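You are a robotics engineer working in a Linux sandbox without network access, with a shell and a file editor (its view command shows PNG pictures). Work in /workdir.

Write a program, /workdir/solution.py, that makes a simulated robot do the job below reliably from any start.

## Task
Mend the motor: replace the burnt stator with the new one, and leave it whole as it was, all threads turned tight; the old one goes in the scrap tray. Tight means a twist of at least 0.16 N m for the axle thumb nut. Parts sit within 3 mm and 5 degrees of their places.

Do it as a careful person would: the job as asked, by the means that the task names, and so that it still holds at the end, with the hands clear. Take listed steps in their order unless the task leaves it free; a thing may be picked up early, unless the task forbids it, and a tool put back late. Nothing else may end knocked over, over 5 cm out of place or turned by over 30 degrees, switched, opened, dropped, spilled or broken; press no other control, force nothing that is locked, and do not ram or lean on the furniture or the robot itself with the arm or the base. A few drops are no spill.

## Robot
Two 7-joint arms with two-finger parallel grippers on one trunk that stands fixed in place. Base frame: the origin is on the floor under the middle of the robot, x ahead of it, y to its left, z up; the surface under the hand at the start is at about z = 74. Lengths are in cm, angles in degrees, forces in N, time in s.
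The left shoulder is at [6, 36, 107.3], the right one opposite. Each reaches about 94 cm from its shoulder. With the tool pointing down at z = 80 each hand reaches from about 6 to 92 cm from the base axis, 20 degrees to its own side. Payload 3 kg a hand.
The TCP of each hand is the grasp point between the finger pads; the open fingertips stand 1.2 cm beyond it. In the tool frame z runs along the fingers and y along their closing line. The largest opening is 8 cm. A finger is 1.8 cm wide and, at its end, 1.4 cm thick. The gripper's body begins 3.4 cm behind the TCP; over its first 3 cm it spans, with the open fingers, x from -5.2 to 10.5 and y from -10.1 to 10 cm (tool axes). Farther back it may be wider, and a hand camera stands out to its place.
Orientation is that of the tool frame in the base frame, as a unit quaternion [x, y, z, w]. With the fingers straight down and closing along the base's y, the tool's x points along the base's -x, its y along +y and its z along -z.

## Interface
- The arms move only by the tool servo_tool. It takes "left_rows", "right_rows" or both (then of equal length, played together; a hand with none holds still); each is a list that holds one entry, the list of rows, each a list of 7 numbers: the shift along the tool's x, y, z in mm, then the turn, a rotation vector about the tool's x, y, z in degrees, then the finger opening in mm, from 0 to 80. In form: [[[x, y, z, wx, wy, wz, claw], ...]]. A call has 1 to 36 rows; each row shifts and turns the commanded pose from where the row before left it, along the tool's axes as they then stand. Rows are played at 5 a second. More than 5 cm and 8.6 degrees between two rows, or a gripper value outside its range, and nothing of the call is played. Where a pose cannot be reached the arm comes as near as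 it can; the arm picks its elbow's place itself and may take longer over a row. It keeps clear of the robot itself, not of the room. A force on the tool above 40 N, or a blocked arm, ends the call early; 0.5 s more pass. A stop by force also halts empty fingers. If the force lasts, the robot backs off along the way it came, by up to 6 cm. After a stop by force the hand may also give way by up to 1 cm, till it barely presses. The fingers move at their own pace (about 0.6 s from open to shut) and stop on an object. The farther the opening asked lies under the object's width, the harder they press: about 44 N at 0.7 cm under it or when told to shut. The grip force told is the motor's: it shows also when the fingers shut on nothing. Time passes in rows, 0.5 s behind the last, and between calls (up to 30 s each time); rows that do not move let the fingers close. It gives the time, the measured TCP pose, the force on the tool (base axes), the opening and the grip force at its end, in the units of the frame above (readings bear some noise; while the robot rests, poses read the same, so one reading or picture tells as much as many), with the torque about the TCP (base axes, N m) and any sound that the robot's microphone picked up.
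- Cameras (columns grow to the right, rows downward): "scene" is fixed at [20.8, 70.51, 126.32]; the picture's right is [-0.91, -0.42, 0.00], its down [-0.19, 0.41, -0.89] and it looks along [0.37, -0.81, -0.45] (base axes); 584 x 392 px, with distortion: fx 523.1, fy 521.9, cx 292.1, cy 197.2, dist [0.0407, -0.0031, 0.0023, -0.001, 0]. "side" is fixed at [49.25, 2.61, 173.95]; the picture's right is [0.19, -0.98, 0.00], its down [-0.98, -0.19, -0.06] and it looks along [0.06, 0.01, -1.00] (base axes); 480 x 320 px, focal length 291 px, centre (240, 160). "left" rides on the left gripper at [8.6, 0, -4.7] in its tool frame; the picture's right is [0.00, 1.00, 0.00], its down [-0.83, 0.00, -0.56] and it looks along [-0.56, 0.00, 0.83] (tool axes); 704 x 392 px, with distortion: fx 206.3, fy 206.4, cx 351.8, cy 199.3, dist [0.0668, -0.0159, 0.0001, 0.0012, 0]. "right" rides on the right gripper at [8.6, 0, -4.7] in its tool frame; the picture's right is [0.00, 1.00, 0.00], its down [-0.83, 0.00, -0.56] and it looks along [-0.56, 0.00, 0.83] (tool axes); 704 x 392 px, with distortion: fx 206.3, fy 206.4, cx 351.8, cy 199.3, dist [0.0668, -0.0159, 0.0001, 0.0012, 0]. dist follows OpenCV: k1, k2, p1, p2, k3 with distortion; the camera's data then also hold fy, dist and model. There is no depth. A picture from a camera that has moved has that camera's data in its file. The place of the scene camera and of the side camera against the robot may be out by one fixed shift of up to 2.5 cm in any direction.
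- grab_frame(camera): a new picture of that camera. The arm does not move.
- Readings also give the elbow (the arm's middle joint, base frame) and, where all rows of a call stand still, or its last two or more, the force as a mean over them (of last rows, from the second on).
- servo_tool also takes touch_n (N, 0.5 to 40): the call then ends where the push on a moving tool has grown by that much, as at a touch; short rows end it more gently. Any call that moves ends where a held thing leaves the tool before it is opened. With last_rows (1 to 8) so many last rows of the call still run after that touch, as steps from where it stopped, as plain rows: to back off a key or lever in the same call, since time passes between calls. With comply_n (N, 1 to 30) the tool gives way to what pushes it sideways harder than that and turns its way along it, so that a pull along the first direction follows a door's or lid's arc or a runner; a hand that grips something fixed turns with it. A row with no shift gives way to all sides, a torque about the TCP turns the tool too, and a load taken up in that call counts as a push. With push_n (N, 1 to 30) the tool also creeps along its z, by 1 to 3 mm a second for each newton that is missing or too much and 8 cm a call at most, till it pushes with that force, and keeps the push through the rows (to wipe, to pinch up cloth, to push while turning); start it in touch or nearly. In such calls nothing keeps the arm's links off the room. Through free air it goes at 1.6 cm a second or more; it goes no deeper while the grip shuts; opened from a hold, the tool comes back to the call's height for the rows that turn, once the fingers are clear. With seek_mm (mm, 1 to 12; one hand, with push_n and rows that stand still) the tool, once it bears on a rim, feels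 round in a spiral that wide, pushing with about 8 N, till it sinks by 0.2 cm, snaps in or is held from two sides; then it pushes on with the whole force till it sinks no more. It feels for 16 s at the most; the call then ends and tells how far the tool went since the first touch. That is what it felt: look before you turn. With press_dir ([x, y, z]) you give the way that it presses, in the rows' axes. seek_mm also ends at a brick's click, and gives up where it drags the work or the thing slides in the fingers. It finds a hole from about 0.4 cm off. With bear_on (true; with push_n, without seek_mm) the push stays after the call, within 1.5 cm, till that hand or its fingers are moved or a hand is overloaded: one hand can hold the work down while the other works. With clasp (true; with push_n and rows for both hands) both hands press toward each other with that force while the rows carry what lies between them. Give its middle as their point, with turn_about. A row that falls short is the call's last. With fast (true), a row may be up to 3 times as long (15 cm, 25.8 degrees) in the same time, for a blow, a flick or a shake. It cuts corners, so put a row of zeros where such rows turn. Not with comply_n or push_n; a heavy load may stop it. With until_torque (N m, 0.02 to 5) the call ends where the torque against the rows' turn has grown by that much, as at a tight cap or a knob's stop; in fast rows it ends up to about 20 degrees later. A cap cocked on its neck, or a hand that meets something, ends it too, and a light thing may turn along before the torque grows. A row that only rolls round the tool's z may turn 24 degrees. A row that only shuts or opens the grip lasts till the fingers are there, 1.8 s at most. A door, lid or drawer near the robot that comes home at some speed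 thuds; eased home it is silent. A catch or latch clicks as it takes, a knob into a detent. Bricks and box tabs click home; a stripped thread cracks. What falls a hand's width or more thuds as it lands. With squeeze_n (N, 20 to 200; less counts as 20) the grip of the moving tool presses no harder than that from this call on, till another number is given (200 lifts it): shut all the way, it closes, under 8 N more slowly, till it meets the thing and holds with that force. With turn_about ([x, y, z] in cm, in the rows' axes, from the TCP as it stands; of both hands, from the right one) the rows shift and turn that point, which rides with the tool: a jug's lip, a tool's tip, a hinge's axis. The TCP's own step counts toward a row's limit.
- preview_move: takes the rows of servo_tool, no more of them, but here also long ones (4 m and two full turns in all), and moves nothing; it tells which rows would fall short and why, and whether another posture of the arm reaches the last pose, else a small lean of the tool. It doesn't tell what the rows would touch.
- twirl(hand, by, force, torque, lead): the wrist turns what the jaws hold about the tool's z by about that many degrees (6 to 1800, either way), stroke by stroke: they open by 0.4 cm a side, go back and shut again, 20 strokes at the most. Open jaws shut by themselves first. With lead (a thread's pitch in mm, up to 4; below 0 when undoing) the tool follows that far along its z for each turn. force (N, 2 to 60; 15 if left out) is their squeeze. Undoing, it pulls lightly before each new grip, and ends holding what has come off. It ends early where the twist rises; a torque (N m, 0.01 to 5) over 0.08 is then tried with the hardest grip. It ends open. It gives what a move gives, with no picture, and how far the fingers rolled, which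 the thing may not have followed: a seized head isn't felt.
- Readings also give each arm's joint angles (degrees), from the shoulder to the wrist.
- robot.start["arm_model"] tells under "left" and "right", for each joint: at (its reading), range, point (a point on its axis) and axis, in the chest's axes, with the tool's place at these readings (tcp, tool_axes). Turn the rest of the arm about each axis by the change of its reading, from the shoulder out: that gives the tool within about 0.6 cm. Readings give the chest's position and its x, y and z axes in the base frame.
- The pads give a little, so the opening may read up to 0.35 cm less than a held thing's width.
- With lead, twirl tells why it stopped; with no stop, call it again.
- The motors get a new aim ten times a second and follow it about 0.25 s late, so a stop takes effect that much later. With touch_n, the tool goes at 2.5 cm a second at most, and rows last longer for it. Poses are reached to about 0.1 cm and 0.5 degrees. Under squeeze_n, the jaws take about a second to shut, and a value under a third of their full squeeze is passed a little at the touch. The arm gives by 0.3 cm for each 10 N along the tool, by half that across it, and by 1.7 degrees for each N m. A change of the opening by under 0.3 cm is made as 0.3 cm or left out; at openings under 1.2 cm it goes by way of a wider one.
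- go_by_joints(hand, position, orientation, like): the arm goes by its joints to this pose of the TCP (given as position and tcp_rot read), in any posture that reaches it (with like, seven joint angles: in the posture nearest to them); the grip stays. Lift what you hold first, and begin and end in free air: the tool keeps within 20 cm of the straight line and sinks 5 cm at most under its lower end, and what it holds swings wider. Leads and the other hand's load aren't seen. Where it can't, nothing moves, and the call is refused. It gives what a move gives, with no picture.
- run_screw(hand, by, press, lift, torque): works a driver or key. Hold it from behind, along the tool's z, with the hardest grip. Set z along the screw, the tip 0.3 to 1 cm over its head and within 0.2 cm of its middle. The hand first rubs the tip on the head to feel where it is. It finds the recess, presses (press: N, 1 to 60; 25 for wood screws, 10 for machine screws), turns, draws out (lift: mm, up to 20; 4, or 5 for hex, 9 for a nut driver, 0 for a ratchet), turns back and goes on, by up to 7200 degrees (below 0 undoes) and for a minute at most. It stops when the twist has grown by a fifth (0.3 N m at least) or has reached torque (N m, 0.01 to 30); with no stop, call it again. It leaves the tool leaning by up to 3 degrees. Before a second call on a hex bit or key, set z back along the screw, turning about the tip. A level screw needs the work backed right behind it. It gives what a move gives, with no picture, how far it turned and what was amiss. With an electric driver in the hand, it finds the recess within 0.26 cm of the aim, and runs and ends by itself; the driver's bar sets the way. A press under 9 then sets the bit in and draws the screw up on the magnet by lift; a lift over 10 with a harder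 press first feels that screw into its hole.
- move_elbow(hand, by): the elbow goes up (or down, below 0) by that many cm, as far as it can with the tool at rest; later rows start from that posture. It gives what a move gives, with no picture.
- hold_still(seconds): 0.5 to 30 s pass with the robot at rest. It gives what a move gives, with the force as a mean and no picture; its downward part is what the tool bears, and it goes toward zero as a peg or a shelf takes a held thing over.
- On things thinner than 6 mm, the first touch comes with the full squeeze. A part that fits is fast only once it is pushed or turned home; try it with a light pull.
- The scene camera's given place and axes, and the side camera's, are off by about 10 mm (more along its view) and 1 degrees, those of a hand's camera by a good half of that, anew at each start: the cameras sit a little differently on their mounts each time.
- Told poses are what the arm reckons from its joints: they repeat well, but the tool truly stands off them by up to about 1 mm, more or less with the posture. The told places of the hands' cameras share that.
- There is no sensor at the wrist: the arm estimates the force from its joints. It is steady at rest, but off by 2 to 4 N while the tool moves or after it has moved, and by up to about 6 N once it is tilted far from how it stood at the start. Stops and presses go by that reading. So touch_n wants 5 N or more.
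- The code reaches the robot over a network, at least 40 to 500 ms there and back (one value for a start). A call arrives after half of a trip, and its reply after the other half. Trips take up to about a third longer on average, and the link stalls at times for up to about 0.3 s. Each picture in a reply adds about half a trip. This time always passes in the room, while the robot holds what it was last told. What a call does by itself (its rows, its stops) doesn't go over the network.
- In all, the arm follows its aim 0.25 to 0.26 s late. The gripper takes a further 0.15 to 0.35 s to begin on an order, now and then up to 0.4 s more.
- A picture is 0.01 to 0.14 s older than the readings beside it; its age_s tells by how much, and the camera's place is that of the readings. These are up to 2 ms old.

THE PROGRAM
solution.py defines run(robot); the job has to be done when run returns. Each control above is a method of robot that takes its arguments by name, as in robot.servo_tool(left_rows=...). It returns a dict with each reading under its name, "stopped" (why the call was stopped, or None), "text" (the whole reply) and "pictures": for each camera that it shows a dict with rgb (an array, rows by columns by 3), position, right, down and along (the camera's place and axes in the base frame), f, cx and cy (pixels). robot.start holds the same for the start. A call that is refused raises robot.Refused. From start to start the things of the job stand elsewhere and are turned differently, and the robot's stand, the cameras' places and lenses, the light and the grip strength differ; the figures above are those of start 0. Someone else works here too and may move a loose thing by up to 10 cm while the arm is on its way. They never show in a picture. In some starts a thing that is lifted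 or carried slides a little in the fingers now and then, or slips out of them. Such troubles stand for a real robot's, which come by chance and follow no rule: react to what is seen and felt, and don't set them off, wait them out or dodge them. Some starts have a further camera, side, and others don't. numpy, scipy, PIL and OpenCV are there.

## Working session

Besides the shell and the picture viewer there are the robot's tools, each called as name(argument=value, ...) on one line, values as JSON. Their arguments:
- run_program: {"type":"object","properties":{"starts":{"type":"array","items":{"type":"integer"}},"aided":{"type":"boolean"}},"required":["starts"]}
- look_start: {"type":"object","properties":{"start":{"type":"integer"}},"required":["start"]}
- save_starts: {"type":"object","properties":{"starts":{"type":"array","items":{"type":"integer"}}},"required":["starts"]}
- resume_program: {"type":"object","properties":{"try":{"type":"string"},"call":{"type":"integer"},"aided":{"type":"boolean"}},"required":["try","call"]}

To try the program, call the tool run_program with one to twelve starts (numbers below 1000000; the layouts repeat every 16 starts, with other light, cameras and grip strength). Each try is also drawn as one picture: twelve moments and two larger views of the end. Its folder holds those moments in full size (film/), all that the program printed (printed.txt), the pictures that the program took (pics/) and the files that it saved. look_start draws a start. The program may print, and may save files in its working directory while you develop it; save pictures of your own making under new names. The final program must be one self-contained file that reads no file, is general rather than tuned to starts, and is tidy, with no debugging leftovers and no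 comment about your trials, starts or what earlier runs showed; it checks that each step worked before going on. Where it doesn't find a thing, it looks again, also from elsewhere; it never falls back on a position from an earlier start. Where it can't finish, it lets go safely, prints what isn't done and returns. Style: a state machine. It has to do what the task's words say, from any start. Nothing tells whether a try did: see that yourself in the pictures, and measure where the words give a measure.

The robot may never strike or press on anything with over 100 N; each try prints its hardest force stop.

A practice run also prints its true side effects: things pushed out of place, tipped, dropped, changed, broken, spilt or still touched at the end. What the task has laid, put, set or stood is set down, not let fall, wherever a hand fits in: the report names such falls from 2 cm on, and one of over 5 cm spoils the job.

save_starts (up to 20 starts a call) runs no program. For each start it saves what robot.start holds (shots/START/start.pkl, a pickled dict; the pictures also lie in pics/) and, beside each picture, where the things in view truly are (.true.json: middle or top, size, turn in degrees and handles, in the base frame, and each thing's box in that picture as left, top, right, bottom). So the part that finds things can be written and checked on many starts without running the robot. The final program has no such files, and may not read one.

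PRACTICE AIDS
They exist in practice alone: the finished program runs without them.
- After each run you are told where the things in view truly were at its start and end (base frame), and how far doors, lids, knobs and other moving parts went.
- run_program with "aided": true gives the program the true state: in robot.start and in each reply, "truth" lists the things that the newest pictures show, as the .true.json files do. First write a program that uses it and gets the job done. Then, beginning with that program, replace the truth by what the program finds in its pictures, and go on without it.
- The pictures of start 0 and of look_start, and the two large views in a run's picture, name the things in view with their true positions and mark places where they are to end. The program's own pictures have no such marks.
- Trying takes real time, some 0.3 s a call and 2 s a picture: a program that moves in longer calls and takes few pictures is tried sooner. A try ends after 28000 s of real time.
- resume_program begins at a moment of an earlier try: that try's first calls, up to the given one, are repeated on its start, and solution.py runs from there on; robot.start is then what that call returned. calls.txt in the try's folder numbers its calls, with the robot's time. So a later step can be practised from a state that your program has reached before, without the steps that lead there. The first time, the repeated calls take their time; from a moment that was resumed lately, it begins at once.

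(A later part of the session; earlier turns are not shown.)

```bash
cd /workdir && cat -n src/f_job.py | sed -n 1,330p
```

```text
     1	# ---------------------------------------------------------------- the job
     2	
     3	HOVER = 4.2             # a hand waits this far over a grasp or a set-down: above all loose things
     4	CLEARANCE = 1.3         # room kept on the way from place to place
     5	LEANS = range(-30, 50, 3)
     6	SLACKS = ((1.0, 0.0), (0.6, 1.5), (0.35, 4.0))      # gap beside each open finger, and its cost
     7	SURVEYS = ((48, 20), (58, 16), (38, 24), (50, 32))
     8	LOOKOUTS = ((0, 0), (-20, 0), (0, -22), (0, 22), (-20, -22), (-20, 22), (12, -30), (12, 30), (-34, 0))
     9	NUT_SHUT, NUT_OPEN = 2.0, 3.7
    10	NUT_REST = 8.62         # height at which the nut rests on the start of the thread
    11	NUT_TWIST = 0.16        # N m
    12	NUT_FLAT = 0.0104       # m: the lever with which the nut's corners prise the fingers apart
    13	MOST_TURNS = 11
    14	MOST_STEPS, MOST_SETBACKS, MOST_SEARCHES = 150, 14, 2
    15	
    16	
    17	class Job:
    18	    """The state machine. Each state does one step, checks it, and returns the next state."""
    19	
    20	    def __init__(self, robot):
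    21	        self.robot = robot
    22	        self.arms = [Arm(robot, side) for side in ("left", "right")]
    23	        self.bench = Bench()
    24	        self.burnt, *self.rebuilt = self.bench.parts
    25	        self.nut = self.rebuilt[-1]
    26	        self.main = None        # the arm that works at the axle
    27	        self.arm = None         # the arm that is out over the table
    28	        self.part = None        # the part being dealt with
    29	        self.last_seen = None   # where to begin looking for it
    30	        self.just_found = None  # the part that was looked at closely since the last grasp
    31	        self.misses = []        # the grasps tried in vain since the last one that held
    32	        self.vain_searches = 0
    33	        self.tight = False
    34	
    35	    def work(self):
    36	        state, setbacks = self.survey, 0
    37	        for _ in range(MOST_STEPS):
    38	            try:
    39	                state = state()
    40	            except (Trouble, self.robot.Refused) as trouble:
    41	                print(f"Setback in '{state.__name__}' ({self.part.name if self.part else 'stand'}): {trouble}")
    42	                setbacks += 1
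    43	                state = self.recover if self.main else self.survey
    44	            if state is None:
    45	                return
    46	            if setbacks > MOST_SETBACKS:
    47	                break
    48	        self.give_up()
    49	
    50	    # ------------------------------------------------------------ states
    51	
    52	    def survey(self):
    53	        """Find the leaflet, the stand and the tray roughly, from high up."""
    54	        bench, middle = self.bench, np.array([72.0, 0.0, TABLE_ABOUT])
    55	        for x, y in SURVEYS:
    56	            for arm in self.arms:
    57	                arm.move((x, y * arm.outwards, TABLE_ABOUT + 34, 0, 0))
    58	            bench.overviews = views = [arm.look() for arm in self.arms]
    59	            (score, leaflet), = search(views, LEAFLET_MARKS, middle, 50, 0.5, range(-60, 61, 3))
    60	            bench.leaflet = leaflet if score > 0.36 else bench.leaflet
    61	            (score, stand), = search(views, MOTOR_MARKS, middle, 50, 0.5, range(-90, 90, 4), bench.hidden())
    62	            bench.stand = stand if score > 0.35 else bench.stand
    63	            (score, tray), = search(views, TRAY_MARKS, middle, 50, 0.5, range(-90, 90, 5), bench.hidden())
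    64	            bench.tray = tray if score > 0.43 else bench.tray
    65	            if None not in (bench.leaflet, bench.stand, bench.tray):
    66	                break
    67	        if None in (bench.stand, bench.tray):
    68	            raise Trouble("the stand or the tray is not to be seen")
    69	        return self.measure
    70	
    71	    def measure(self):
    72	        """Measure the stand by sight and touch, with the arm that is nearer to it."""
    73	        bench = self.bench
    74	        arm = min(self.arms, key=lambda arm: apart(arm.shoulder, bench.stand.origin))
    75	        self.switch_to(arm)
    76	        bench.stand, views = self.calibrate()
    77	        views.append(self.look_from(bench.stand.origin, 12.5, 0))
    78	        above = np.array([*bench.stand.origin, 0, 0]) + (self.nut.seat + self.nut.height + FINGERTIP) * UP
    79	        arm.grip(0)
    80	        touched = not arm.feel(above - 1.5 * UP, 5, 0.1)
    81	        rise = arm.tool.origin[2] - above[2]
    82	        arm.send(arm.rows_to(arm.pose + 2 * UP) + arm.rows_grip(8))
    83	        if not touched:
    84	            raise Trouble("the nut is not where it was seen")
    85	        bench.stand.origin[2] += rise
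    86	        bench.stand, share = fit(views, motor_outline, bench.stand, SLIDING_TURNING, (5, 3, 2, 1.5), MOUNT_SPREAD)
    87	        if share < 0.55:
    88	            raise Trouble("the stand's outline does not fit the pictures")
    89	        if bench.leaflet is not None:
    90	            (_, bench.leaflet), = search(views[:2], LEAFLET_MARKS, np.array([*bench.leaflet.origin[:2], bench.table]),
    91	                                         3, 0.2, bench.leaflet.yaw + np.arange(-7, 8))
    92	        bench.spot_tray(views[:2], bench.tray.origin, 4)
    93	        for part in (self.burnt, *self.rebuilt[1:]):
    94	            part.frame = bench.on_axle(part.seat, bench.stand.yaw + part.home)
    95	        (_, new), = search(views[:3], self.rebuilt[0].marks, bench.stand.origin, 40, 0.3, hidden=bench.hidden())
    96	        self.main, self.last_seen, arm.bias = arm, new.origin, np.zeros(3)
    97	        return self.choose
    98	
    99	    def choose(self):
   100	        """Decide from where the parts are what comes next."""
   101	        bench, stack = self.bench, self.bench.stack()
   102	        missing = [part for part in bench.parts if part.frame is None]
   103	        if missing:
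   104	            self.part = missing[0]
   105	            return self.find
   106	        askew = list(filter(bench.is_askew, bench.parts))
   107	        if askew:
   108	            self.part = askew[0]
   109	            return self.pick
   110	        if stack != self.rebuilt[:len(stack)] or not all(bench.is_seated(p) or p is self.nut for p in stack):
   111	            self.part = stack[-1]
   112	            return self.unscrew if self.part is self.nut else self.pick
   113	        if not bench.in_tray(self.burnt.frame.origin, self.burnt.radius):
   114	            self.part = self.burnt
   115	            return self.pick
   116	        if len(stack) < len(self.rebuilt):
   117	            self.part = self.rebuilt[len(stack)]
   118	            return self.pick
   119	        self.part = self.nut
   120	        return self.inspect if self.tight else self.screw_down
   121	
   122	    def find(self):
   123	        """Look round one place after another, and look closely at whatever might be the part."""
   124	        bench, part, ruled_out = self.bench, self.part, []
   125	        for focus in (self.last_seen, *(bench.stand.origin + (x, y, 0) for x, y in LOOKOUTS)):
   126	            suspects = bench.suspects(part, self.look_round(focus, 16), focus, 19)
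   127	            fresh = (place for _, place in suspects if all(np.linalg.norm(place - old) > 2 for old in ruled_out))
   128	            for place in islice(fresh, 3):
   129	                part.frame = bench.identify(part, self.look_round(place, place[2] - bench.table + 7), place)
   130	                if part.frame is not None:
   131	                    self.just_found = part
   132	                    return self.choose
   133	                ruled_out.append(place)
   134	        print(f"The {part.name} is not to be found.")
   135	        self.vain_searches += 1
   136	        return self.find if self.vain_searches < MOST_SEARCHES else self.give_up
   137	
   138	    def unscrew(self):
   139	        """Turn the nut stroke by stroke till it follows a light pull."""
   140	        arm, nut = self.use(self.main), self.nut
   141	        self.tight = False
   142	        low, high = self.stroke()
   143	        self.go_round_nut(low)
   144	        for _ in range(int(MOST_TURNS * 360 / (high - low))):
   145	            self.turn_nut(high - low)
   146	            if not self.nut_is_threaded():
   147	                return self.lift()
   148	            arm.send(arm.rows_grip(NUT_OPEN) + arm.rows_round(nut.frame.origin, low - high))
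   149	        raise Trouble("it does not come off")
   150	
   151	    def pick(self):
   152	        """Take a part from the axle or from where it lies."""
   153	        bench, part = self.bench, self.part
   154	        just_found, self.just_found = part is self.just_found, None
   155	        pose, opening, arm = self.plan_grasp()
   156	        self.use(arm)
   157	        self.misses.append(pose)
   158	        if bench.is_on_axle(part):
   159	            part.frame = Frame(part.frame.origin + arm.bias, part.frame.axes)
   160	            pose = pose + (*arm.bias, 0, 0)
   161	        self.travel(pose + HOVER * UP, opening)
   162	        if not bench.is_on_axle(part) and not bench.is_askew(part):
   163	            change = self.look_again(just_found)
   164	            if change is None:
   165	                self.misses.pop()
   166	                return self.choose
   167	            pose = pose + change
   168	            arm.move(pose + HOVER * UP)
   169	        if not arm.feel(pose, 8):
   170	            raise Trouble("the fingers met something on the way down")
   171	        arm.settle(pose)
   172	        arm.grip(0 if bench.is_askew(part) else part.width - 0.8, bearing=True)
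   173	        self.check_grip()
   174	        self.misses.clear()
   175	        return self.lift()
   176	
   177	    def carry(self):
   178	        """Decide where the part in the hand goes."""
   179	        if self.destination(self.arm, self.arm.held) is None:
   180	            return self.park
   181	        return self.scrap if self.part is self.burnt else self.fit_on
   182	
   183	    def park(self):
   184	        """Lay the part on a free piece of the table."""
   185	        pose, opening = self.plan_parking()
   186	        square = (tool_frame(pose) @ self.arm.held).tilt < 8
   187	        self.travel(pose + HOVER * UP)
   188	        self.set_down(pose, opening)
   189	        self.part.frame = self.bench.spot(self.part, [self.arm.look()], self.last_seen, 2) if square else None
   190	        return self.choose
   191	
   192	    def scrap(self):
   193	        """Lay the burnt stator in the tray."""
   194	        arm, bench = self.arm, self.bench
   195	        pose, opening = self.destination(arm, arm.held)
   196	        self.travel(pose + HOVER * UP)
   197	        planned = bench.tray
   198	        self.find_tray(arm.look())
   199	        if apart(bench.tray.origin, planned.origin) > 0.5 or abs(wrap(bench.tray.yaw - planned.yaw, 180)) > 8:
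   200	            return self.carry
   201	        self.travel(pose + HOVER * UP)
   202	        self.set_down(pose, opening)
   203	        self.check_scrap()
   204	        return self.choose
   205	
   206	    def fit_on(self):
   207	        """Put the part over the axle and feel it down to its seat."""
   208	        arm, bench, part = self.arm, self.bench, self.part
   209	        pose, opening = self.destination(arm, arm.held)
   210	        self.travel(pose + (AXLE_TOP + CLEARANCE + 0.1 - part.seat) * UP)
   211	        view = arm.look()
   212	        if not self.measure_load(view) or self.destination(arm, arm.held) is None:
   213	            return self.park
   214	        stand, share = fit([view], stand_outline, bench.stand, SLIDING, (3, 2, 1.5))
   215	        if share < 0.3 or apart(stand.origin, bench.stand.origin) > 0.3:
   216	            stand = bench.stand
   217	        turn = wrap(stand.yaw + part.home - (arm.aim @ arm.held).yaw) if part.period == 360 else 0.0
   218	        rest = NUT_REST if part is self.nut else part.seat
   219	        for tweak in (0, 2.5, -2.5):
   220	            seated = placing(part, arm.held, stand.origin + (0, 0, rest), pose[3] + turn + tweak)
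   221	            arm.settle(seated + (part.seat + part.entry + 0.3 - rest) * UP)
   222	            arm.feel(seated - 0.1 * UP, 6, 0.15, bearing=True)
   223	            if arm.tool.origin[2] - seated[2] > 0.2:
   224	                arm.seek()
   225	            self.check_grip()
   226	            if arm.tool.origin[2] - seated[2] < 0.2:
   227	                break
   228	        else:
   229	            raise Trouble("it does not go over the axle")
   230	        if part is self.nut:
   231	            return self.start_thread
   232	        if part.push:
   233	            arm.press(part.push)
   234	        self.let_go(opening)
   235	        part.frame = bench.spot(part, [arm.look()], bench.stand.origin, 1)
   236	        return self.choose
   237	
   238	    def start_thread(self):
   239	        """Give the nut, which rests on the axle's tip, its first turn."""
   240	        arm, nut = self.arm, self.nut
   241	        nut.frame = self.bench.on_axle(NUT_REST, (arm.tool @ arm.held).yaw)
   242	        self.turn_nut(self.turn_range()[0] - arm.pose[3], press=0.12)
   243	        if not self.nut_is_threaded():
   244	            raise Trouble("its thread does not take")
   245	        arm.held = None
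   246	        arm.grip(NUT_OPEN, bearing=True)
   247	        return self.choose
   248	
   249	    def screw_down(self):
   250	        """Run the nut down stroke by stroke, till it bears a measured twist."""
   251	        arm, bench, nut = self.use(self.main), self.bench, self.nut
   252	        turns = 0
   253	        while not self.tight:
   254	            if turns > MOST_TURNS:
   255	                raise Trouble("it does not get tight")
   256	            low, high = self.stroke()
   257	            self.go_round_nut(high)
   258	            free = self.turn_nut(low - high, press=0.08, until_torque=2.5 * NUT_TWIST)
   259	            arm.grip(NUT_OPEN, bearing=True)
   260	            turns += max(high - arm.pose[3], 45) / 360
   261	            if not free or nut.frame.origin[2] < bench.table + nut.seat + 0.01:
   262	                self.tight = self.nut_resists()
   263	        self.let_go(NUT_OPEN)
   264	        nut.frame = bench.spot(nut, [arm.look()], bench.stand.origin, 1)
   265	        if nut.frame is None:
   266	            raise Trouble("it is not to be seen on the axle")
   267	        return self.choose if bench.is_seated(nut) else self.unscrew
   268	
   269	    def inspect(self):
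   270	        """Look the work over once more, and take the hands away."""
   271	        self.use(self.main)
   272	        self.part = self.burnt
   273	        self.check_scrap()
   274	        if self.burnt.frame is None or not self.bench.in_tray(self.burnt.frame.origin, self.burnt.radius):
   275	            return self.choose
   276	        self.switch_to(None)
   277	        print("The motor is mended: new stator in, nut tight, burnt stator in the tray.")
   278	        return None
   279	
   280	    def recover(self):
   281	        """Get the hand clear after a setback, and find out what became of the part."""
   282	        arm, part = self.arm, self.part
   283	        if arm.held is not None and not self.is_gripping():
   284	            self.last_seen, arm.held = arm.tool.origin, None
   285	        elif part.frame is not None:
   286	            self.last_seen = part.frame.origin
   287	        part.frame = None
   288	        self.tight &= part is not self.nut
   289	        if arm.held is None and arm.gap > arm.opening + 0.15:
   290	            arm.grip(arm.gap + 1.2, bearing=True)
   291	        rise = np.clip(self.bench.table + 12 - arm.pose[2], 0, None if self.near_axle() else HOVER)
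   292	        arm.move(arm.pose + rise * UP, 0.7)
   293	        return self.choose if arm.held is None else self.park
   294	
   295	    def give_up(self):
   296	        """Lay down what is held, take the hands away, and say what is left to do."""
   297	        steps = (self.recover, self.park, lambda: self.switch_to(None)) if self.main else ()
   298	        for step in steps:
   299	            try:
   300	                if step != self.park or self.arm.held is not None:
   301	                    step()
   302	            except (Trouble, self.robot.Refused) as trouble:
   303	                print(f"Could not tidy up: {trouble}")
   304	        stack = self.bench.stack() if self.main else []
   305	        left = [f"{part.name} not fitted" for part in self.rebuilt if part not in stack or self.burnt in stack]
   306	        if self.burnt.frame is None or not self.bench.in_tray(self.burnt.frame.origin):
   307	            left.append("burnt stator not in the tray")
   308	        print("NOT DONE:", ", ".join(left + ["nut not tight"] * (not self.tight)) or "last check failed")
   309	
   310	    # ------------------------------------------------------------ moving about
   311	
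   312	    def switch_to(self, arm):
   313	        """Make way for an arm by drawing the other one back; with None, draw both back.
   314	
   315	        An arm swings aside while it is stretched and then draws straight in, which keeps its elbow off the walls.
   316	        """
   317	        for other in self.arms:
   318	            if other is not arm and apart(other.pose, other.rest) > 1:
   319	                self.arm = other
   320	                self.travel(other.rest + (33, 0, 0, 0, 0))
   321	                self.travel(other.rest)
   322	        self.arm = arm or self.arm
   323	
   324	    def use(self, arm):
   325	        self.switch_to(arm)
   326	        if arm.bias is None:
   327	            arm.bias = self.calibrate()[0].origin - self.bench.stand.origin
   328	        return arm
   329	
   330	    def near_axle(self):
```

```bash
cd /workdir && cat -n src/f_job.py | sed -n 330,700p
```

```text
   330	    def near_axle(self):
   331	        return apart(self.arm.pose, self.bench.stand.origin) < 4
   332	
   333	    def load(self):
   334	        return np.zeros((0, 3)) if self.arm.held is None else self.arm.held.outward(self.part.skin())
   335	
   336	    def cleared(self, pose, opening, room):
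   337	        """A pose, raised till the hand and its load have that much room."""
   338	        pose, solids = np.array(pose, float), self.bench.solids()
   339	        while pose[2] < self.bench.table + 34 and self.bench.room(
   340	                solids, self.arm.within_reach(pose), opening, self.load()) < room:
   341	            pose[2] += 0.7
   342	        return pose
   343	
   344	    def travel(self, goal, opening=None):
   345	        """Go to a pose over whatever stands between. A load is carried low."""
   346	        arm = self.arm
   347	        opening = arm.opening if opening is None else opening
   348	        arm.tuck_elbow()
   349	        start, change, laden = arm.pose, goal - arm.pose, arm.held is not None
   350	        count = int(max(np.hypot(*change[:2]) / (2 if laden else 3), np.hypot(*change[3:]) / 7) + 0.9)
   351	        if count:
   352	            way = start + change * np.linspace(0, 1, count + 1)[:, None]
   353	            way[:, 2] = (min if laden else max)(start[2], goal[2])
   354	            heights = np.array([self.cleared(pose, max(opening, arm.gap), CLEARANCE)[2] for pose in way])
   355	            heights[[0, -1]] = np.maximum(heights[[0, -1]], (start[2], goal[2]))
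   356	            heights = np.minimum(np.maximum.accumulate(heights), np.maximum.accumulate(heights[::-1])[::-1])
   357	            steps = np.abs(np.subtract.outer(np.arange(count + 1), np.arange(count + 1)))
   358	            way[:, 2] = (heights - 1.5 * np.maximum(steps - 1, 0)).max(axis=1)
   359	            way = [arm.within_reach(pose) for pose in way]
   360	            if way[0][2] > start[2] + 0.1:
   361	                arm.move(way[0], 2.5)
   362	            arm.opening = opening
   363	            if not arm.send([row for pose in way[1:] for row in arm.rows_to(pose, 4)] + arm.rows_rest(1)):
   364	                raise Trouble("the hand met something on its way")
   365	        arm.opening = opening
   366	        if np.abs(goal - arm.pose).max() > 0.01 or not laden and abs(arm.gap - opening) > 0.3:
   367	            arm.move(goal, 2.0)
   368	        if laden:
   369	            self.check_grip()
   370	
   371	    def look_from(self, place, height, yaw):
   372	        pose = self.cleared((*place[:2], self.bench.table + height, yaw, 0), 8, 1.9)
   373	        self.travel(self.arm.within_reach(pose), 8 if self.arm.held is None else None)
   374	        return self.arm.look()
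   375	
   376	    def look_round(self, place, height):
   377	        """Pictures from three sides of a place, or of the nearest one in reach; by the arm that is out, if it can."""
   378	        def poses(arm):
   379	            nearest = [arm.within_reach((*place[:2], self.bench.table + height, yaw, 0)) for yaw in (-90, 0, 90)]
   380	            return [pose for pose in nearest if arm.reaches(pose, 0)]
   381	
   382	        def cost(arm):
   383	            short = max((apart(pose, place) for pose in poses(arm)), default=0)
   384	            return 5 * (arm is not self.arm) + short - 20 * len(poses(arm))
   385	
   386	        arm, views = self.use(min(self.arms, key=cost)), []
   387	        for pose in poses(arm)[::-1 if arm.pose[3] > 0 else 1]:
   388	            with suppress(OutOfReach):
   389	                views.append(self.look_from(place, height, pose[3]))
   390	        return views or [arm.look()]
   391	
   392	    def calibrate(self):
   393	        """Fit the camera's mount and the stand to views from three sides; gives the stand and the views."""
   394	        arm, stand, first = self.arm, self.bench.stand, self.main is None
   395	        views = [self.bench.overviews[self.arms.index(arm)], self.look_from(stand.origin, 24, 0)]
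   396	        if first:
   397	            (_, stand), = search(views[1:], MOTOR_MARKS, stand.origin, 5, 0.5, stand.yaw + np.arange(-12, 13, 3))
   398	        spread = SLIDING_TURNING if first else NEARLY_FIXED
   399	        stand, _ = fit(views, plate_outline, stand, spread, (12, 8, 5), MOUNT_SPREAD)
   400	        views += [self.look_from(stand.origin, 14.5, yaw * arm.outwards) for yaw in (65, -90)]
   401	        stand, _ = fit(views, plate_outline, stand, spread, (30, 20, 12, 8, 5), MOUNT_SPREAD)
   402	        if first:
   403	            stand = max((stand, stand @ Frame.at(0, 0, 0, 180)),
   404	                        key=lambda frame: fit(views, stand_outline, frame, FIXED, (2.5,))[1])
   405	        stand, share = fit(views, stand_outline, stand, spread, (4, 3, 2, 1.5), MOUNT_SPREAD)
   406	        if share < 0.45:
   407	            arm.mount[:] = 0
   408	            raise Trouble("the stand's outline does not fit the pictures")
   409	        return stand, views
   410	
   411	    # ------------------------------------------------------------ planning
   412	
   413	    def is_next(self, part):
   414	        stack = [other for other in self.bench.stack() if other is not part]
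   415	        return stack + [part] == self.rebuilt[:len(stack) + 1]
   416	
   417	    def destination(self, arm, held):
   418	        """The pose and opening at which an arm can leave the part where it belongs now; else None."""
   419	        bench, part = self.bench, self.part
   420	        if part is self.burnt:
   421	            spots = [(np.hypot(x, y), bench.tray.outward((x, y, TRAY_FLOOR)))
   422	                     for x, y in product((0, -1.5, 1.5), (0, -2.2, 2.2))]
   423	            return self.plan_set_down(arm, held, spots, bench.tray.yaw + np.arange(-360, 360, 15))
   424	        if arm is not self.main or not self.is_next(part):
   425	            return None
   426	        seat = bench.on_axle(part.seat, bench.stand.yaw + part.home)
   427	        home = (seat @ held.inverse() @ DOWN).yaw
   428	        yaws = self.turn_range()[1:] if part is self.nut else home + np.arange(-360, 361, part.period)
   429	        poses = [placing(part, held, seat.origin, yaw) for yaw in yaws]
   430	        return bench.roomiest([((abs(pose[3]) + 2 * abs(wrap(pose[3] - home))) / 60, pose, part.width + 1.6)
   431	                               for pose in poses if abs(pose[4]) < 3 and arm.reaches(pose, 0.2)], bench.backdrop())
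   432	
   433	    def plan_set_down(self, arm, held, spots, yaws):
   434	        """The best pose and opening for laying the part on one of the spots; on its rim it has to be taken again."""
   435	        bench, part, options = self.bench, self.part, []
   436	        solids, (_, tilt) = bench.solids(but=part), release_lean(held)
   437	        for (cost, place), yaw in product(spots, yaws):
   438	            pose = placing(part, held, place, yaw)
   439	            again = (*pose[:2], place[2] + 1.8, yaw, LEAN_RANGE[int(tilt < 0)])
   440	            if arm.reaches(pose) and (abs(tilt) < 45 or arm.reaches(again, 2) and bench.room(solids, again, 8) > 0.5):
   441	                options += [(cost + abs(yaw) / 60 + extra, pose, part.width + 2 * slack) for slack, extra in SLACKS]
   442	        return bench.roomiest(options, solids)
   443	
   444	    def plan_parking(self):
   445	        """A pose and opening for laying the part down near by, with room round it, for the arm that needs it next."""
   446	        arm, bench, part = self.arm, self.bench, self.part
   447	        taker = self.main
   448	        if part is self.burnt:
   449	            taker = min(self.arms, key=lambda arm: apart(arm.shoulder, bench.tray.origin))
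   450	        places = bench.stand.origin + [(x, y, 0) for x in range(-32, 13, 2) for y in range(-32, 33, 2)]
   451	        ways = np.linspace((*arm.pose[:2], bench.table), places, 10) + (0, 0, 0.5)
   452	        gaps = np.min([solid.distance(ways.reshape(-1, 3)) for solid in bench.solids(but=part)], axis=0)
   453	        gaps = gaps.reshape(10, -1) - part.radius
   454	        over_things, gaps = (gaps < 1.5).mean(axis=0), gaps[-1]
   455	        costs = (np.hypot(*(places[:, :2] - arm.pose[:2]).T) * (0.25 + 0.5 * over_things)
   456	                 + np.maximum(7 - gaps, 0) * 1.5 + 8 * ~bench.is_bare_table(places, part.radius + 6.5))
   457	        usable = (gaps > 2.5) & bench.is_bare_table(places, part.radius + 2.5)
   458	        spots = [(cost, place) for cost, place in zip(costs[usable], places[usable])
   459	                 if not bench.in_tray(place) and all(a.reaches((*place, 0, 0), 3) for a in (arm, taker))]
   460	        plan = self.plan_set_down(arm, arm.held, sorted(spots, key=lambda spot: spot[0])[:25], range(-180, 181, 30))
   461	        if plan is None:
   462	            raise Trouble("there is no free place for it")
   463	        return plan
   464	
   465	    def grasps(self):
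   466	        """The ways in which the fingers can lie round the part: (cost, pose, width across)."""
   467	        bench, part = self.bench, self.part
   468	        on_axle, askew, points = bench.is_on_axle(part), bench.is_askew(part), part.frame.outward(part.skin())
   469	        middle, third = points.mean(axis=0), part.flats[1] / 3
   470	        for flat, off in product(part.flat_yaws(), (0,) if on_axle else (0, -third, third)):
   471	            yaw = flat + off
   472	            skew = abs(tool_frame((0, 0, 0, yaw, 0)).axes[:, 1] @ part.frame.axes[:, 2])
   473	            width = part.width * np.sqrt(1 - min(skew, 1) ** 2) + part.height * skew
   474	            for lean in (0,) if on_axle or skew > 0.35 else LEANS:
   475	                release, tilt = release_lean(tool_frame((0, 0, 0, yaw, lean)).inverse() @ part.frame)
   476	                undone = min(abs(tilt), 60 + abs(abs(tilt) - 90)) + 20 * skew if skew <= 0.35 else 140 - 20 * skew
   477	                cost = (abs(lean) + abs(release)) / 8 + abs(yaw) / 60 + undone + 3 * (off != 0 and not askew)
   478	                deep = max(middle[2] + 0.55, points[:, 2].min() + 0.13 + tip_depth(lean))
   479	                shallow = middle[2] + 0.1 + tip_depth(lean)
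   480	                for share in (0,) if on_axle else (0, 0.5, 1):
   481	                    pose = np.array([*middle[:2], deep + share * (shallow - deep), yaw, lean])
   482	                    missed = sum((np.abs(pose - miss) < (0.6, 0.6, 0.2, 20, 10)).all() for miss in self.misses)
   483	                    yield cost + 9 * share + 12 * missed, pose, width
   484	
   485	    def plan_grasp(self):
   486	        """The pose, opening and arm that take the part with most room, and if they can straight to its place."""
   487	        bench, part = self.bench, self.part
   488	        on_axle, options, onward = bench.is_on_axle(part), [], {}
   489	        for (cost, pose, width), arm in product(self.grasps(), self.arms):
   490	            if not arm.reaches(pose, 0.2 if on_axle and arm is self.main else 0.6):
   491	                continue
   492	            key = (arm, pose[3] if part.period == 360 else None) if pose[4] == 0 and not bench.is_askew(part) else None
   493	            if key not in onward:
   494	                onward[key] = key and self.destination(arm, tool_frame(pose).inverse() @ part.frame)
   495	            cost += 2 * (arm is not self.main) + (7 if onward[key] is None else abs(onward[key][0][3]) / 60)
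   496	            options += [(cost + extra, pose, width + 2 * slack, arm) for slack, extra in SLACKS]
   497	        plan = bench.roomiest(options, bench.backdrop() if on_axle else bench.solids(but=part))
   498	        if plan is None:
   499	            raise Trouble("no hand has room to take it")
   500	        return plan
   501	
   502	    # ------------------------------------------------------------ handling
   503	
   504	    def is_gripping(self):
   505	        return self.arm.opening + 0.3 < self.arm.gap < np.hypot(2 * self.part.radius, self.part.height)
   506	
   507	    def check_grip(self):
   508	        if not self.is_gripping():
   509	            raise Trouble("it is not between the fingers")
   510	
   511	    def look_again(self, just_found):
   512	        """How the pose of a grasp changes by a look from right over the part; None if that is too much."""
   513	        part, planned = self.part, self.part.frame
   514	        self.last_seen = planned.origin
   515	        part.frame = self.bench.spot(part, [self.arm.look()], planned.origin, 13) or (planned if just_found else None)
   516	        if part.frame is None:
   517	            return None
   518	        shift, turn = part.frame.origin - planned.origin, wrap(part.frame.yaw - planned.yaw, part.period)
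   519	        return np.array([*shift, turn, 0]) if np.linalg.norm(shift) < 0.35 and abs(turn) < 6 else None
   520	
   521	    def lift(self):
   522	        """Raise the part that the fingers have shut on, till it is clear of the axle or of the loose things."""
   523	        arm, bench, part = self.arm, self.bench, self.part
   524	        askew, points, rise = bench.is_askew(part), part.frame.outward(part.skin()), HOVER
   525	        if apart(points.mean(axis=0), bench.stand.origin) < part.radius + 1.5:
   526	            rise = bench.table + AXLE_TOP + CLEARANCE + 0.2 - points[:, 2].min()
   527	        arm.held, part.frame = arm.tool.inverse() @ part.frame, None
   528	        arm.held.origin[1] = 0
   529	        arm.move(arm.pose + rise * UP, 0.6)
   530	        self.check_grip()
   531	        return self.park if askew else self.carry
   532	
   533	    def measure_load(self, view):
   534	        """Find how the part sits in the fingers; False if it does not sit square."""
   535	        arm, part = self.arm, self.part
   536	        guess = arm.tool @ arm.held
   537	        frame, share = fit([view], part.outline, guess, FLOATING, CLOSING_IN)
   538	        if abs(frame.origin[2] - guess.origin[2]) < 0.15:
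   539	            frame, share = fit([view], part.outline, guess, SLIDING, CLOSING_IN)
   540	        frame = with_turn(view, part, frame) if share > 0.4 else None
   541	        if frame is not None:
   542	            arm.held = arm.tool.inverse() @ frame
   543	        return frame is not None
   544	
   545	    def set_down(self, pose, opening):
   546	        arm = self.arm
   547	        if arm.feel(pose + 1.1 * UP, 6):
   548	            arm.feel(pose - 0.6 * UP, 5, 0.14, bearing=True)
   549	        self.check_grip()
   550	        if arm.tool.origin[2] > pose[2] + 1.4:
   551	            self.bench.clutter.append(Solid.cylinder(Frame.at(*pose[:2], self.bench.table), 3, 0, 2.5))
   552	            raise Trouble("something lies under it")
   553	        self.let_go(opening)
   554	
   555	    def let_go(self, opening):
   556	        """Open the fingers and rise from the part."""
   557	        arm = self.arm
   558	        if arm.held is not None:
   559	            self.part.frame = Frame.at(*arm.tool.outward(arm.held.origin), (arm.tool @ arm.held).yaw)
   560	        self.last_seen, arm.held = self.part.frame.origin, None
   561	        arm.grip(opening, bearing=True)
   562	        arm.send(arm.rows_to(arm.pose + 1.5 * UP, 0.5) + arm.rows_to(arm.pose + (HOVER - 1.5) * UP, 1.4)
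   563	                 + arm.rows_rest(1))
   564	
   565	    def find_tray(self, view):
   566	        """Measure the tray again, since it is loose and may have been moved."""
   567	        bench = self.bench
   568	        if bench.spot_tray([view], bench.tray.origin, 12):
   569	            return
   570	        for x, y in LOOKOUTS[:4]:
   571	            if bench.spot_tray([self.look_from(bench.tray.origin + (x / 2, y / 2, 0), 20, 0)], bench.tray.origin, 25):
   572	                return
   573	        raise Trouble("the tray is not to be seen")
   574	
   575	    def check_scrap(self):
   576	        view = self.look_from(self.bench.tray.origin + (4, 0, 0), 14, 0)
   577	        self.find_tray(view)
   578	        self.last_seen = self.bench.tray.origin
   579	        self.burnt.frame = self.bench.spot(self.burnt, [view], self.last_seen, 13)
   580	
   581	    # ------------------------------------------------------------ the nut
   582	
   583	    def turn_range(self):
   584	        """The lowest and highest yaw between which the main hand turns freely over the axle."""
   585	        bench, arm = self.bench, self.main
   586	        place = bench.on_axle(self.nut.seat + GRIP).origin
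   587	        ends = []
   588	        for step in (-5, 5):
   589	            yaw = middle = round(arm.bearing(place) / 2)
   590	            while abs(yaw - middle) < 110 and arm.reaches((*place, yaw + step, 0), 0) and bench.room(
   591	                    bench.backdrop(), (*place, yaw + step, 0), NUT_OPEN) > 1.5:
   592	                yaw += step
   593	            ends.append(yaw)
   594	        return ends
   595	
   596	    def stroke(self):
   597	        """The lowest and highest yaw of a stroke, both with the fingers on the nut's flats."""
   598	        low, high = self.turn_range()
   599	        yaws = [yaw for yaw in self.nut.flat_yaws() if low <= yaw <= high]
   600	        if len(yaws) < 2:
   601	            raise Trouble("the hand has no room to turn")
   602	        return yaws[0], yaws[-1]
   603	
   604	    def go_round_nut(self, yaw):
   605	        """Bring the open fingers round the nut on the axle, at a yaw."""
   606	        arm, nut = self.arm, self.nut
   607	        pose = np.array([*nut.frame.origin, yaw, 0]) + (GRIP - 0.05) * UP
   608	        if np.linalg.norm(arm.pose[:3] - pose[:3]) < 0.6:
   609	            arm.send(arm.rows_round(nut.frame.origin, yaw - arm.pose[3]) + arm.rows_to(pose))
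   610	            return
   611	        self.travel(pose + 2.5 * UP, NUT_OPEN)
   612	        if not arm.feel(pose, 8):
   613	            raise Trouble("the fingers met something on the way down")
   614	        arm.settle(pose)
   615	
   616	    def turn_nut(self, turn, press=0.0, **options):
   617	        """Shut the fingers and turn the nut along its thread; False if the turn was stopped."""
   618	        arm, nut = self.arm, self.nut
   619	        before = arm.pose[3]
   620	        rows = arm.rows_grip(NUT_SHUT) + arm.rows_to(arm.pose - press * UP)
   621	        done = arm.send(rows + arm.rows_round(nut.frame.origin, turn, PITCH * turn / 360), True, **options)
   622	        self.check_grip()
   623	        turn = arm.pose[3] - before
   624	        height = max(nut.seat, nut.frame.origin[2] - self.bench.table + PITCH * turn / 360)
   625	        nut.frame = self.bench.on_axle(height, nut.frame.yaw + turn)
   626	        return done
   627	
   628	    def nut_is_threaded(self):
   629	        """Whether the nut holds against a light pull."""
   630	        arm = self.arm
   631	        before = arm.tool.origin[2]
   632	        arm.send(arm.rows_to(arm.pose + 0.35 * UP), bearing=True)
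   633	        threaded = arm.tool.origin[2] - before < 0.15
   634	        arm.send(arm.rows_to(arm.pose - 0.35 * UP), bearing=True)
   635	        return threaded
   636	
   637	    def nut_resists(self):
   638	        """Turn the nut on in small steps; whether it bears the twist that it needs.
   639	
   640	        The wrist's torque is only an estimate, so the fingers have to tell the same: their
   641	        squeeze gives the twist at which the nut stays behind and prises them apart.
   642	        """
   643	        arm = self.arm
   644	        self.go_round_nut(self.stroke()[1])
   645	        idle, at_wrist, narrowest, twist = arm.read("moment")[2], 0.0, np.inf, 0.0
   646	        for step in (0, *[7.5] * 8):
   647	            self.turn_nut(-step)
   648	            at_wrist = max(at_wrist, arm.read("moment")[2] - idle)
   649	            narrowest = min(narrowest, arm.gap)
   650	            if arm.gap > narrowest + 0.07:
   651	                twist = min(at_wrist, arm.read("grasp_force") * NUT_FLAT)
   652	            if twist > 1.25 * NUT_TWIST:
   653	                break
   654	        arm.grip(NUT_OPEN, bearing=True)
   655	        return twist > 1.25 * NUT_TWIST
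   656	
   657	
   658	def run(robot):
   659	    Job(robot).work()
```

```bash
cd /workdir && cat dev/suffix.py dev/ed.py dev/lg.sh dev/L.py; ls runs | tail -30; ls runs/028_start121; tail -40 runs/028_start121/printed.txt | cut -c1-220
```

```text
# ======== dev only ========
import pickle, time as _time
np.set_printoptions(precision=2, suppress=True, linewidth=220)
_J = {}
import builtins as _b
_log = open('log.txt', 'w')
def print(*a):
    _b.print(*a, file=_log, flush=True)
    if str(a[0]).startswith(('NOT DONE', 'END', 'Could')): _b.print(str(a[0])[:70])
_NAMES = {'bell': 'motor bell', 'collar': 'brass collar', 'thumb nut': 'axle thumb nut', 'burnt stator': 'burnt stator', 'new stator': 'new stator'}
class _Spy:
    def __init__(s, robot): s._r = robot; s.n = 0; s.t = 0; s.truth = {}; s.last = None
    def __getattr__(s, k):
        f = getattr(s._r, k)
        if k in ('start', 'Refused'): return f
        def g(**kw):
            if s.n > 1000: raise SystemExit('call cap')
            r = f(**kw); s.n += 1; s.t = r.get('time', s.t); s.last = r
            if k == 'grab_frame': s.truth = {o['name']: o for o in r.get('truth') or [] if 'centre' in o}
            heard = [l for l in r['text'].split('\n') if l.startswith('heard')]
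            if heard or (r.get('stopped') and 'as much as was asked' not in r['stopped'] and 'it sank and' not in r['stopped']): print('      [%d] %s %s' % (s.n, (r.get('stopped') or '')[:110], heard or ''))
            return r
        return g
def _tr(part):
    o = _J['spy'].truth.get(_NAMES[part.name])
    return None if o is None else (o['centre'][:2], o['foot_top_z'][0], o['yaw'], o['tilt'])
def _fr(f): return None if f is None else '%s y%.1f t%.0f' % (f.origin, f.yaw, f.tilt)
_look = Arm.look
def look(self):
    v = _look(self); spy = _J['spy']; job = _J['job']; r = spy.last
    pic = dict(r['pictures'][self.side])
    pickle.dump(dict(pic=pic, p=self.tool.origin, q=self.read('tcp_rot'), gap=self.gap, truth=r.get('truth'), mount=self.mount.copy(), state=_J.get('state'), part=job.part and job.part.name, side=self.side,
                     held=None if self.held is None else (self.held.origin, self.held.axes), stand=None if job.bench.stand is None else (job.bench.stand.origin, job.bench.stand.yaw),
                     tray=job.bench.tray and (job.bench.tray.origin, job.bench.tray.yaw), leaflet=job.bench.leaflet and (job.bench.leaflet.origin, job.bench.leaflet.yaw),
                     known={p.name: p.frame and (p.frame.origin, p.frame.axes) for p in job.bench.parts}), open('v%03d.pkl' % spy.n, 'wb'))
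    return v
Arm.look = look
def _wrap(cls, name, after):
    f = getattr(cls, name)
    def g(self, *a, **k):
        r = f(self, *a, **k); after(self, r, *a, **k); return r
    g.__name__ = name
    setattr(cls, name, g)
def _state(name):
    f = getattr(Job, name)
    def g(self):
        _J['state'] = name
        if name not in ('choose', 'carry'): print('[%d t%.0f] %s %s' % (_J['spy'].n, _J['spy'].t, name, self.part.name if self.part else ''))
        return f(self)
    g.__name__ = name
    setattr(Job, name, g)
for _n in _STATES if '_STATES' in globals() else 'survey measure choose find unscrew pick carry park scrap fit_on start_thread screw_down inspect recover'.split(): _state(_n)
_wrap(Job, 'measure', lambda s, r: print('   stand', _fr(s.bench.stand), 'tray', _fr(s.bench.tray), 'leaflet', _fr(s.bench.leaflet), s.arm.side, s.arm.mount, 'range', s.turn_range()))
_wrap(Job, 'plan_grasp', lambda s, r: print('   grasp', r[0], r[1], r[2].side))
_wrap(Job, 'plan_parking', lambda s, r: print('   parking', r[0], r[1]))
_wrap(Bench, 'spot', lambda s, r, part, *a: print('   spot v%03d' % _J['spy'].n, part.name, _fr(r), 'T', _tr(part)))
_wrap(Bench, 'spot_tray', lambda s, r, *a: print('   tray v%03d' % _J['spy'].n, r, _fr(s.tray), 'T', [(o['centre'][:2], o['yaw']) for k, o in _J['spy'].truth.items() if k == 'scrap tray']))
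_wrap(Bench, 'identify', lambda s, r, part, v, p: print('   identify v%03d' % _J['spy'].n, part.name, 'at', p, '->', _fr(r), 'T', _tr(part)))
_ml = Job.measure_load
def measure_load(self, view):
    h = self.arm.held; r = _ml(self, view); g = self.arm.held
    st, sh = fit([view], stand_outline, self.bench.stand, SLIDING, (3, 2, 1.5))
    print('   load v%03d' % _J['spy'].n, r, h.origin, '->', g.origin, 'turn %.1f' % wrap(g.yaw - h.yaw), _fr(self.arm.tool @ g), 'T', _tr(self.part), 'stand d', (st.origin - self.bench.stand.origin)[:2], '%.2f' % sh, 'yaw %.0f gap %.2f' % (self.arm.pose[3], self.arm.gap))
    return r
Job.measure_load = measure_load
def _felt(s, r, pose, force, step=0.4, bearing=False):
    if not r and step > 0.2: print('   feel', r, 'at', s.tool.origin, 'under %.2f' % (s.tool.outward(s.held.origin)[2] - _J['job'].bench.table if s.held else 0), 'F', s.read('wrist_force'))
_wrap(Arm, 'feel', _felt)
_wrap(Job, 'nut_is_threaded', lambda s, r: (not r or _J['state'] != 'unscrew') and print('   threaded', r, 'h %.2f' % (s.nut.frame.origin[2] - s.bench.table)))
_wrap(Job, 'turn_nut', lambda s, r, *a, **k: r or print('   turn stopped h %.2f' % (s.nut.frame.origin[2] - s.bench.table), 'gap', s.arm.gap, 'M', s.arm.read('moment')))
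_wrap(Job, 'nut_resists', lambda s, r: print('   resists', r))
_tn = Job.turn_nut
def turn_nut(self, turn, *a, **k):
    r = _tn(self, turn, *a, **k)
    if abs(turn) < 8: print('     step M %.2f gap %.2f F %.0f' % (self.arm.read('moment')[2], self.arm.gap, self.arm.read('grasp_force')))
    return r
Job.turn_nut = turn_nut
_wrap(Arm, 'press', lambda s, r, f, **k: print('   press', f, s.read('wrist_force'), s.tool.origin, 'under %.2f' % (s.tool.outward(s.held.origin)[2] - _J['job'].bench.table), [l[-24:] for l in s.reading['text'].split('\n') if 'first touch' in l]))
_wrap(Arm, 'seek', lambda s, r: print('   press seek', s.tool.origin, 'under %.2f' % (s.tool.outward(s.held.origin)[2] - _J['job'].bench.table), [l[-24:] for l in s.reading['text'].split('\n') if 'first touch' in l]))
_te = Arm.tuck_elbow
def tuck_elbow(self):
    e = np.array(self.read('elbow')); off = apart(e, self.shoulder) * np.sin(np.radians(self.bearing(e) - self.bearing(self.pose)))
    _te(self)
    if abs(off) > 9: print('   elbow', self.side, '%.0f' % off, e, '->', self.read('elbow'))
Arm.tuck_elbow = tuck_elbow
def run(robot):
    _J['spy'] = _Spy(robot); _J['job'] = Job(_J['spy']); t = _time.process_time()
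    _J['job'].work()
    print('END calls %d t %.0f cpu %.0f' % (_J['spy'].n, _J['spy'].t, _time.process_time() - t))
def sub(f,a,b,n=1):
    s=open(f).read(); assert s.count(a)>=1,(f,a); assert n!=1 or s.count(a)==1,(f,a,s.count(a)); open(f,'w').write(s.replace(a,b))
def between(f,a,b,new):
    s=open(f).read(); i=s.index(a); j=s.index(b,i) if b else len(s); open(f,'w').write(s[:i]+new+s[j:])
A,B,C,D,E_,F=['/workdir/src/%s.py'%n for n in('a_base','b_models','c_vision','d_arm','e_scene','f_job')]
#!/bin/bash
grep -v "step M\|   spot\|   tray\|   press\|threaded\|resists\|   elbow\|turn stopped\|   load\|   stand" runs/$1/log.txt | sed 's/  */ /g; s/array//g' | cut -c1-${2:-150}
import sys,glob,pickle,os,time
exec(''.join(open(f).read() for f in sorted(glob.glob('/workdir/src/[a-f]_*.py'))))
np.set_printoptions(precision=2,suppress=True,linewidth=200)
def load(n): return pickle.load(open(n+'.pkl','rb'))
def fingers_of(d):
    T=Frame(d['p'],Rotation.from_quat(d['q']).as_matrix()); g=d['gap']/2
    return [T.outward(np.array([(x,s*(g+y),z) for x in(-1.1,1.1) for y,z in((-.2,1.4),(1.6,1.4),(-.2,-1.1),(2.9,-2),(2.9,-4),(.5,-4))])) for s in(1,-1)]
def V(n,mount):
    d=load(n); v=View(d['pic'],mount,fingers_of(d)); v.rgb=d['pic']['rgb']; v.T={o['name']:o for o in d.get('truth') or [] if 'centre' in o}; v.d=d; return v
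def draw(v,pts,k=3,pad=10):
    px=v.project(pts); lo=np.clip(px.min(0)-pad,0,(690,380)).astype(int); hi=np.clip(px.max(0)+pad,lo+8,(704,392)).astype(int)
    im=np.clip(v.image*200,0,255).astype(np.uint8)
    im=cv2.resize(im[lo[1]:hi[1],lo[0]:hi[0],::-1],None,fx=k,fy=k,interpolation=cv2.INTER_CUBIC)
    for p in px: cv2.circle(im,tuple(np.round(((p-lo+.5)*k-.5)*16).astype(int)),16,(0,255,0),-1,cv2.LINE_AA,4)
    return im
def show(v,outline,f,k=3,pad=10): return draw(v,f.outward(np.vstack([e[0] for e in outline(f.inward(v.camera.origin))])),k,pad)
def tile(ims,W=1600,name='tmp/a.png'):
    rows=[[]];w=0
    for im in ims:
        im=im[:,:W]
        if w+im.shape[1]>W: rows.append([]);w=0
        rows[-1].append(im);w+=im.shape[1]
    out=np.zeros((sum(max(i.shape[0] for i in r) for r in rows),W,3),np.uint8);y=0
    for r in rows:
        x=0
        for i in r: out[y:y+i.shape[0],x:x+i.shape[1]]=i;x+=i.shape[1]
        y+=max(i.shape[0] for i in r)
    cv2.imwrite(name,out)
NAMES={'bell':'motor bell','collar':'brass collar','thumb nut':'axle thumb nut','burnt stator':'burnt stator','new stator':'new stator'}
def RV(path):
    d=pickle.load(open(path,'rb')); T=Frame(d['p'],Rotation.from_quat(d['q']).as_matrix())
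    v=View(d['pic'],d['mount'].copy(),[T.outward(p) for p in finger_skins(d['gap'])]); v.d=d; v.tool=T; v.rgb=d['pic']['rgb']; v.path=path
    v.T={o['name']:o for o in d.get('truth') or [] if 'centre' in o}; v.state=d['state']; v.part=d['part']
    v.held=d['held'] and Frame(*d['held']); v.stand=d['stand'] and Frame.at(*d['stand'][0],d['stand'][1])
    return v
def RUN(r): return [RV(p) for p in sorted(glob.glob('/workdir/runs/%s/v*.pkl'%r))]
PARTS={p.name:p for p in make_parts()}
024_start31
024_start36
024_start6
024_start8
025_start100
025_start101
025_start102
025_start103
025_start104
025_start105
025_start106
025_start107
025_start108
025_start109
025_start110
025_start111
026_start104
027_start104
028_start106
028_start112
028_start113
028_start114
028_start115
028_start118
028_start120
028_start121
028_start122
028_start124
028_start136
028_start138
calls.txt
film
film.png
log.txt
pics
printed.txt
solution.py
v003.pkl
v004.pkl
v010.pkl
v013.pkl
v015.pkl
v018.pkl
v025.pkl
v027.pkl
v029.pkl
v032.pkl
v091.pkl
v108.pkl
v123.pkl
v133.pkl
v141.pkl
v144.pkl
v154.pkl
v161.pkl
v165.pkl
v178.pkl
v180.pkl
v182.pkl
v185.pkl
v187.pkl
v189.pkl
v191.pkl
v193.pkl
v195.pkl
v198.pkl
v200.pkl
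v203.pkl
v205.pkl
v208.pkl
v210.pkl
v213.pkl
v215.pkl
v218.pkl
v220.pkl
v223.pkl
v225.pkl
v228.pkl
v230.pkl
v233.pkl
v242.pkl
v251.pkl
v256.pkl
v265.pkl
v271.pkl
v275.pkl
v284.pkl
v356.pkl
v366.pkl
v371.pkl
v379.pkl
v384.pkl
v392.pkl
v397.pkl
v405.pkl
v410.pkl
v418.pkl
v423.pkl
v431.pkl
v436.pkl
v444.pkl
v449.pkl
v457.pkl
v462.pkl
v470.pkl
v475.pkl
v483.pkl
v488.pkl
v496.pkl
v501.pkl
v509.pkl
v514.pkl
v522.pkl
v527.pkl
Could not tidy up: the arm fell short of its pose
NOT DONE:
END calls 532 t 767 cpu 60
```

```bash
cd /workdir && wc -l runs/028_start121/log.txt; grep -n "Setback\|state\|STATE" runs/028_start121/log.txt | head -80 | cut -c1-200
```

```text
265 runs/028_start121/log.txt
42:Setback in 'fit_on' (bell): it slipped from the fingers
112:Setback in 'inspect' (burnt stator): the arm fell short of its pose
123:Setback in 'inspect' (burnt stator): the arm fell short of its pose
135:Setback in 'pick' (burnt stator): the arm fell short of its pose
147:Setback in 'pick' (burnt stator): the arm fell short of its pose
159:Setback in 'pick' (burnt stator): the arm fell short of its pose
170:Setback in 'inspect' (burnt stator): the arm fell short of its pose
181:Setback in 'inspect' (burnt stator): the arm fell short of its pose
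192:Setback in 'inspect' (burnt stator): the arm fell short of its pose
203:Setback in 'inspect' (burnt stator): the arm fell short of its pose
214:Setback in 'inspect' (burnt stator): the arm fell short of its pose
225:Setback in 'inspect' (burnt stator): the arm fell short of its pose
237:Setback in 'pick' (burnt stator): the arm fell short of its pose
248:Setback in 'inspect' (burnt stator): the arm fell short of its pose
260:Setback in 'pick' (burnt stator): the arm fell short of its pose
```

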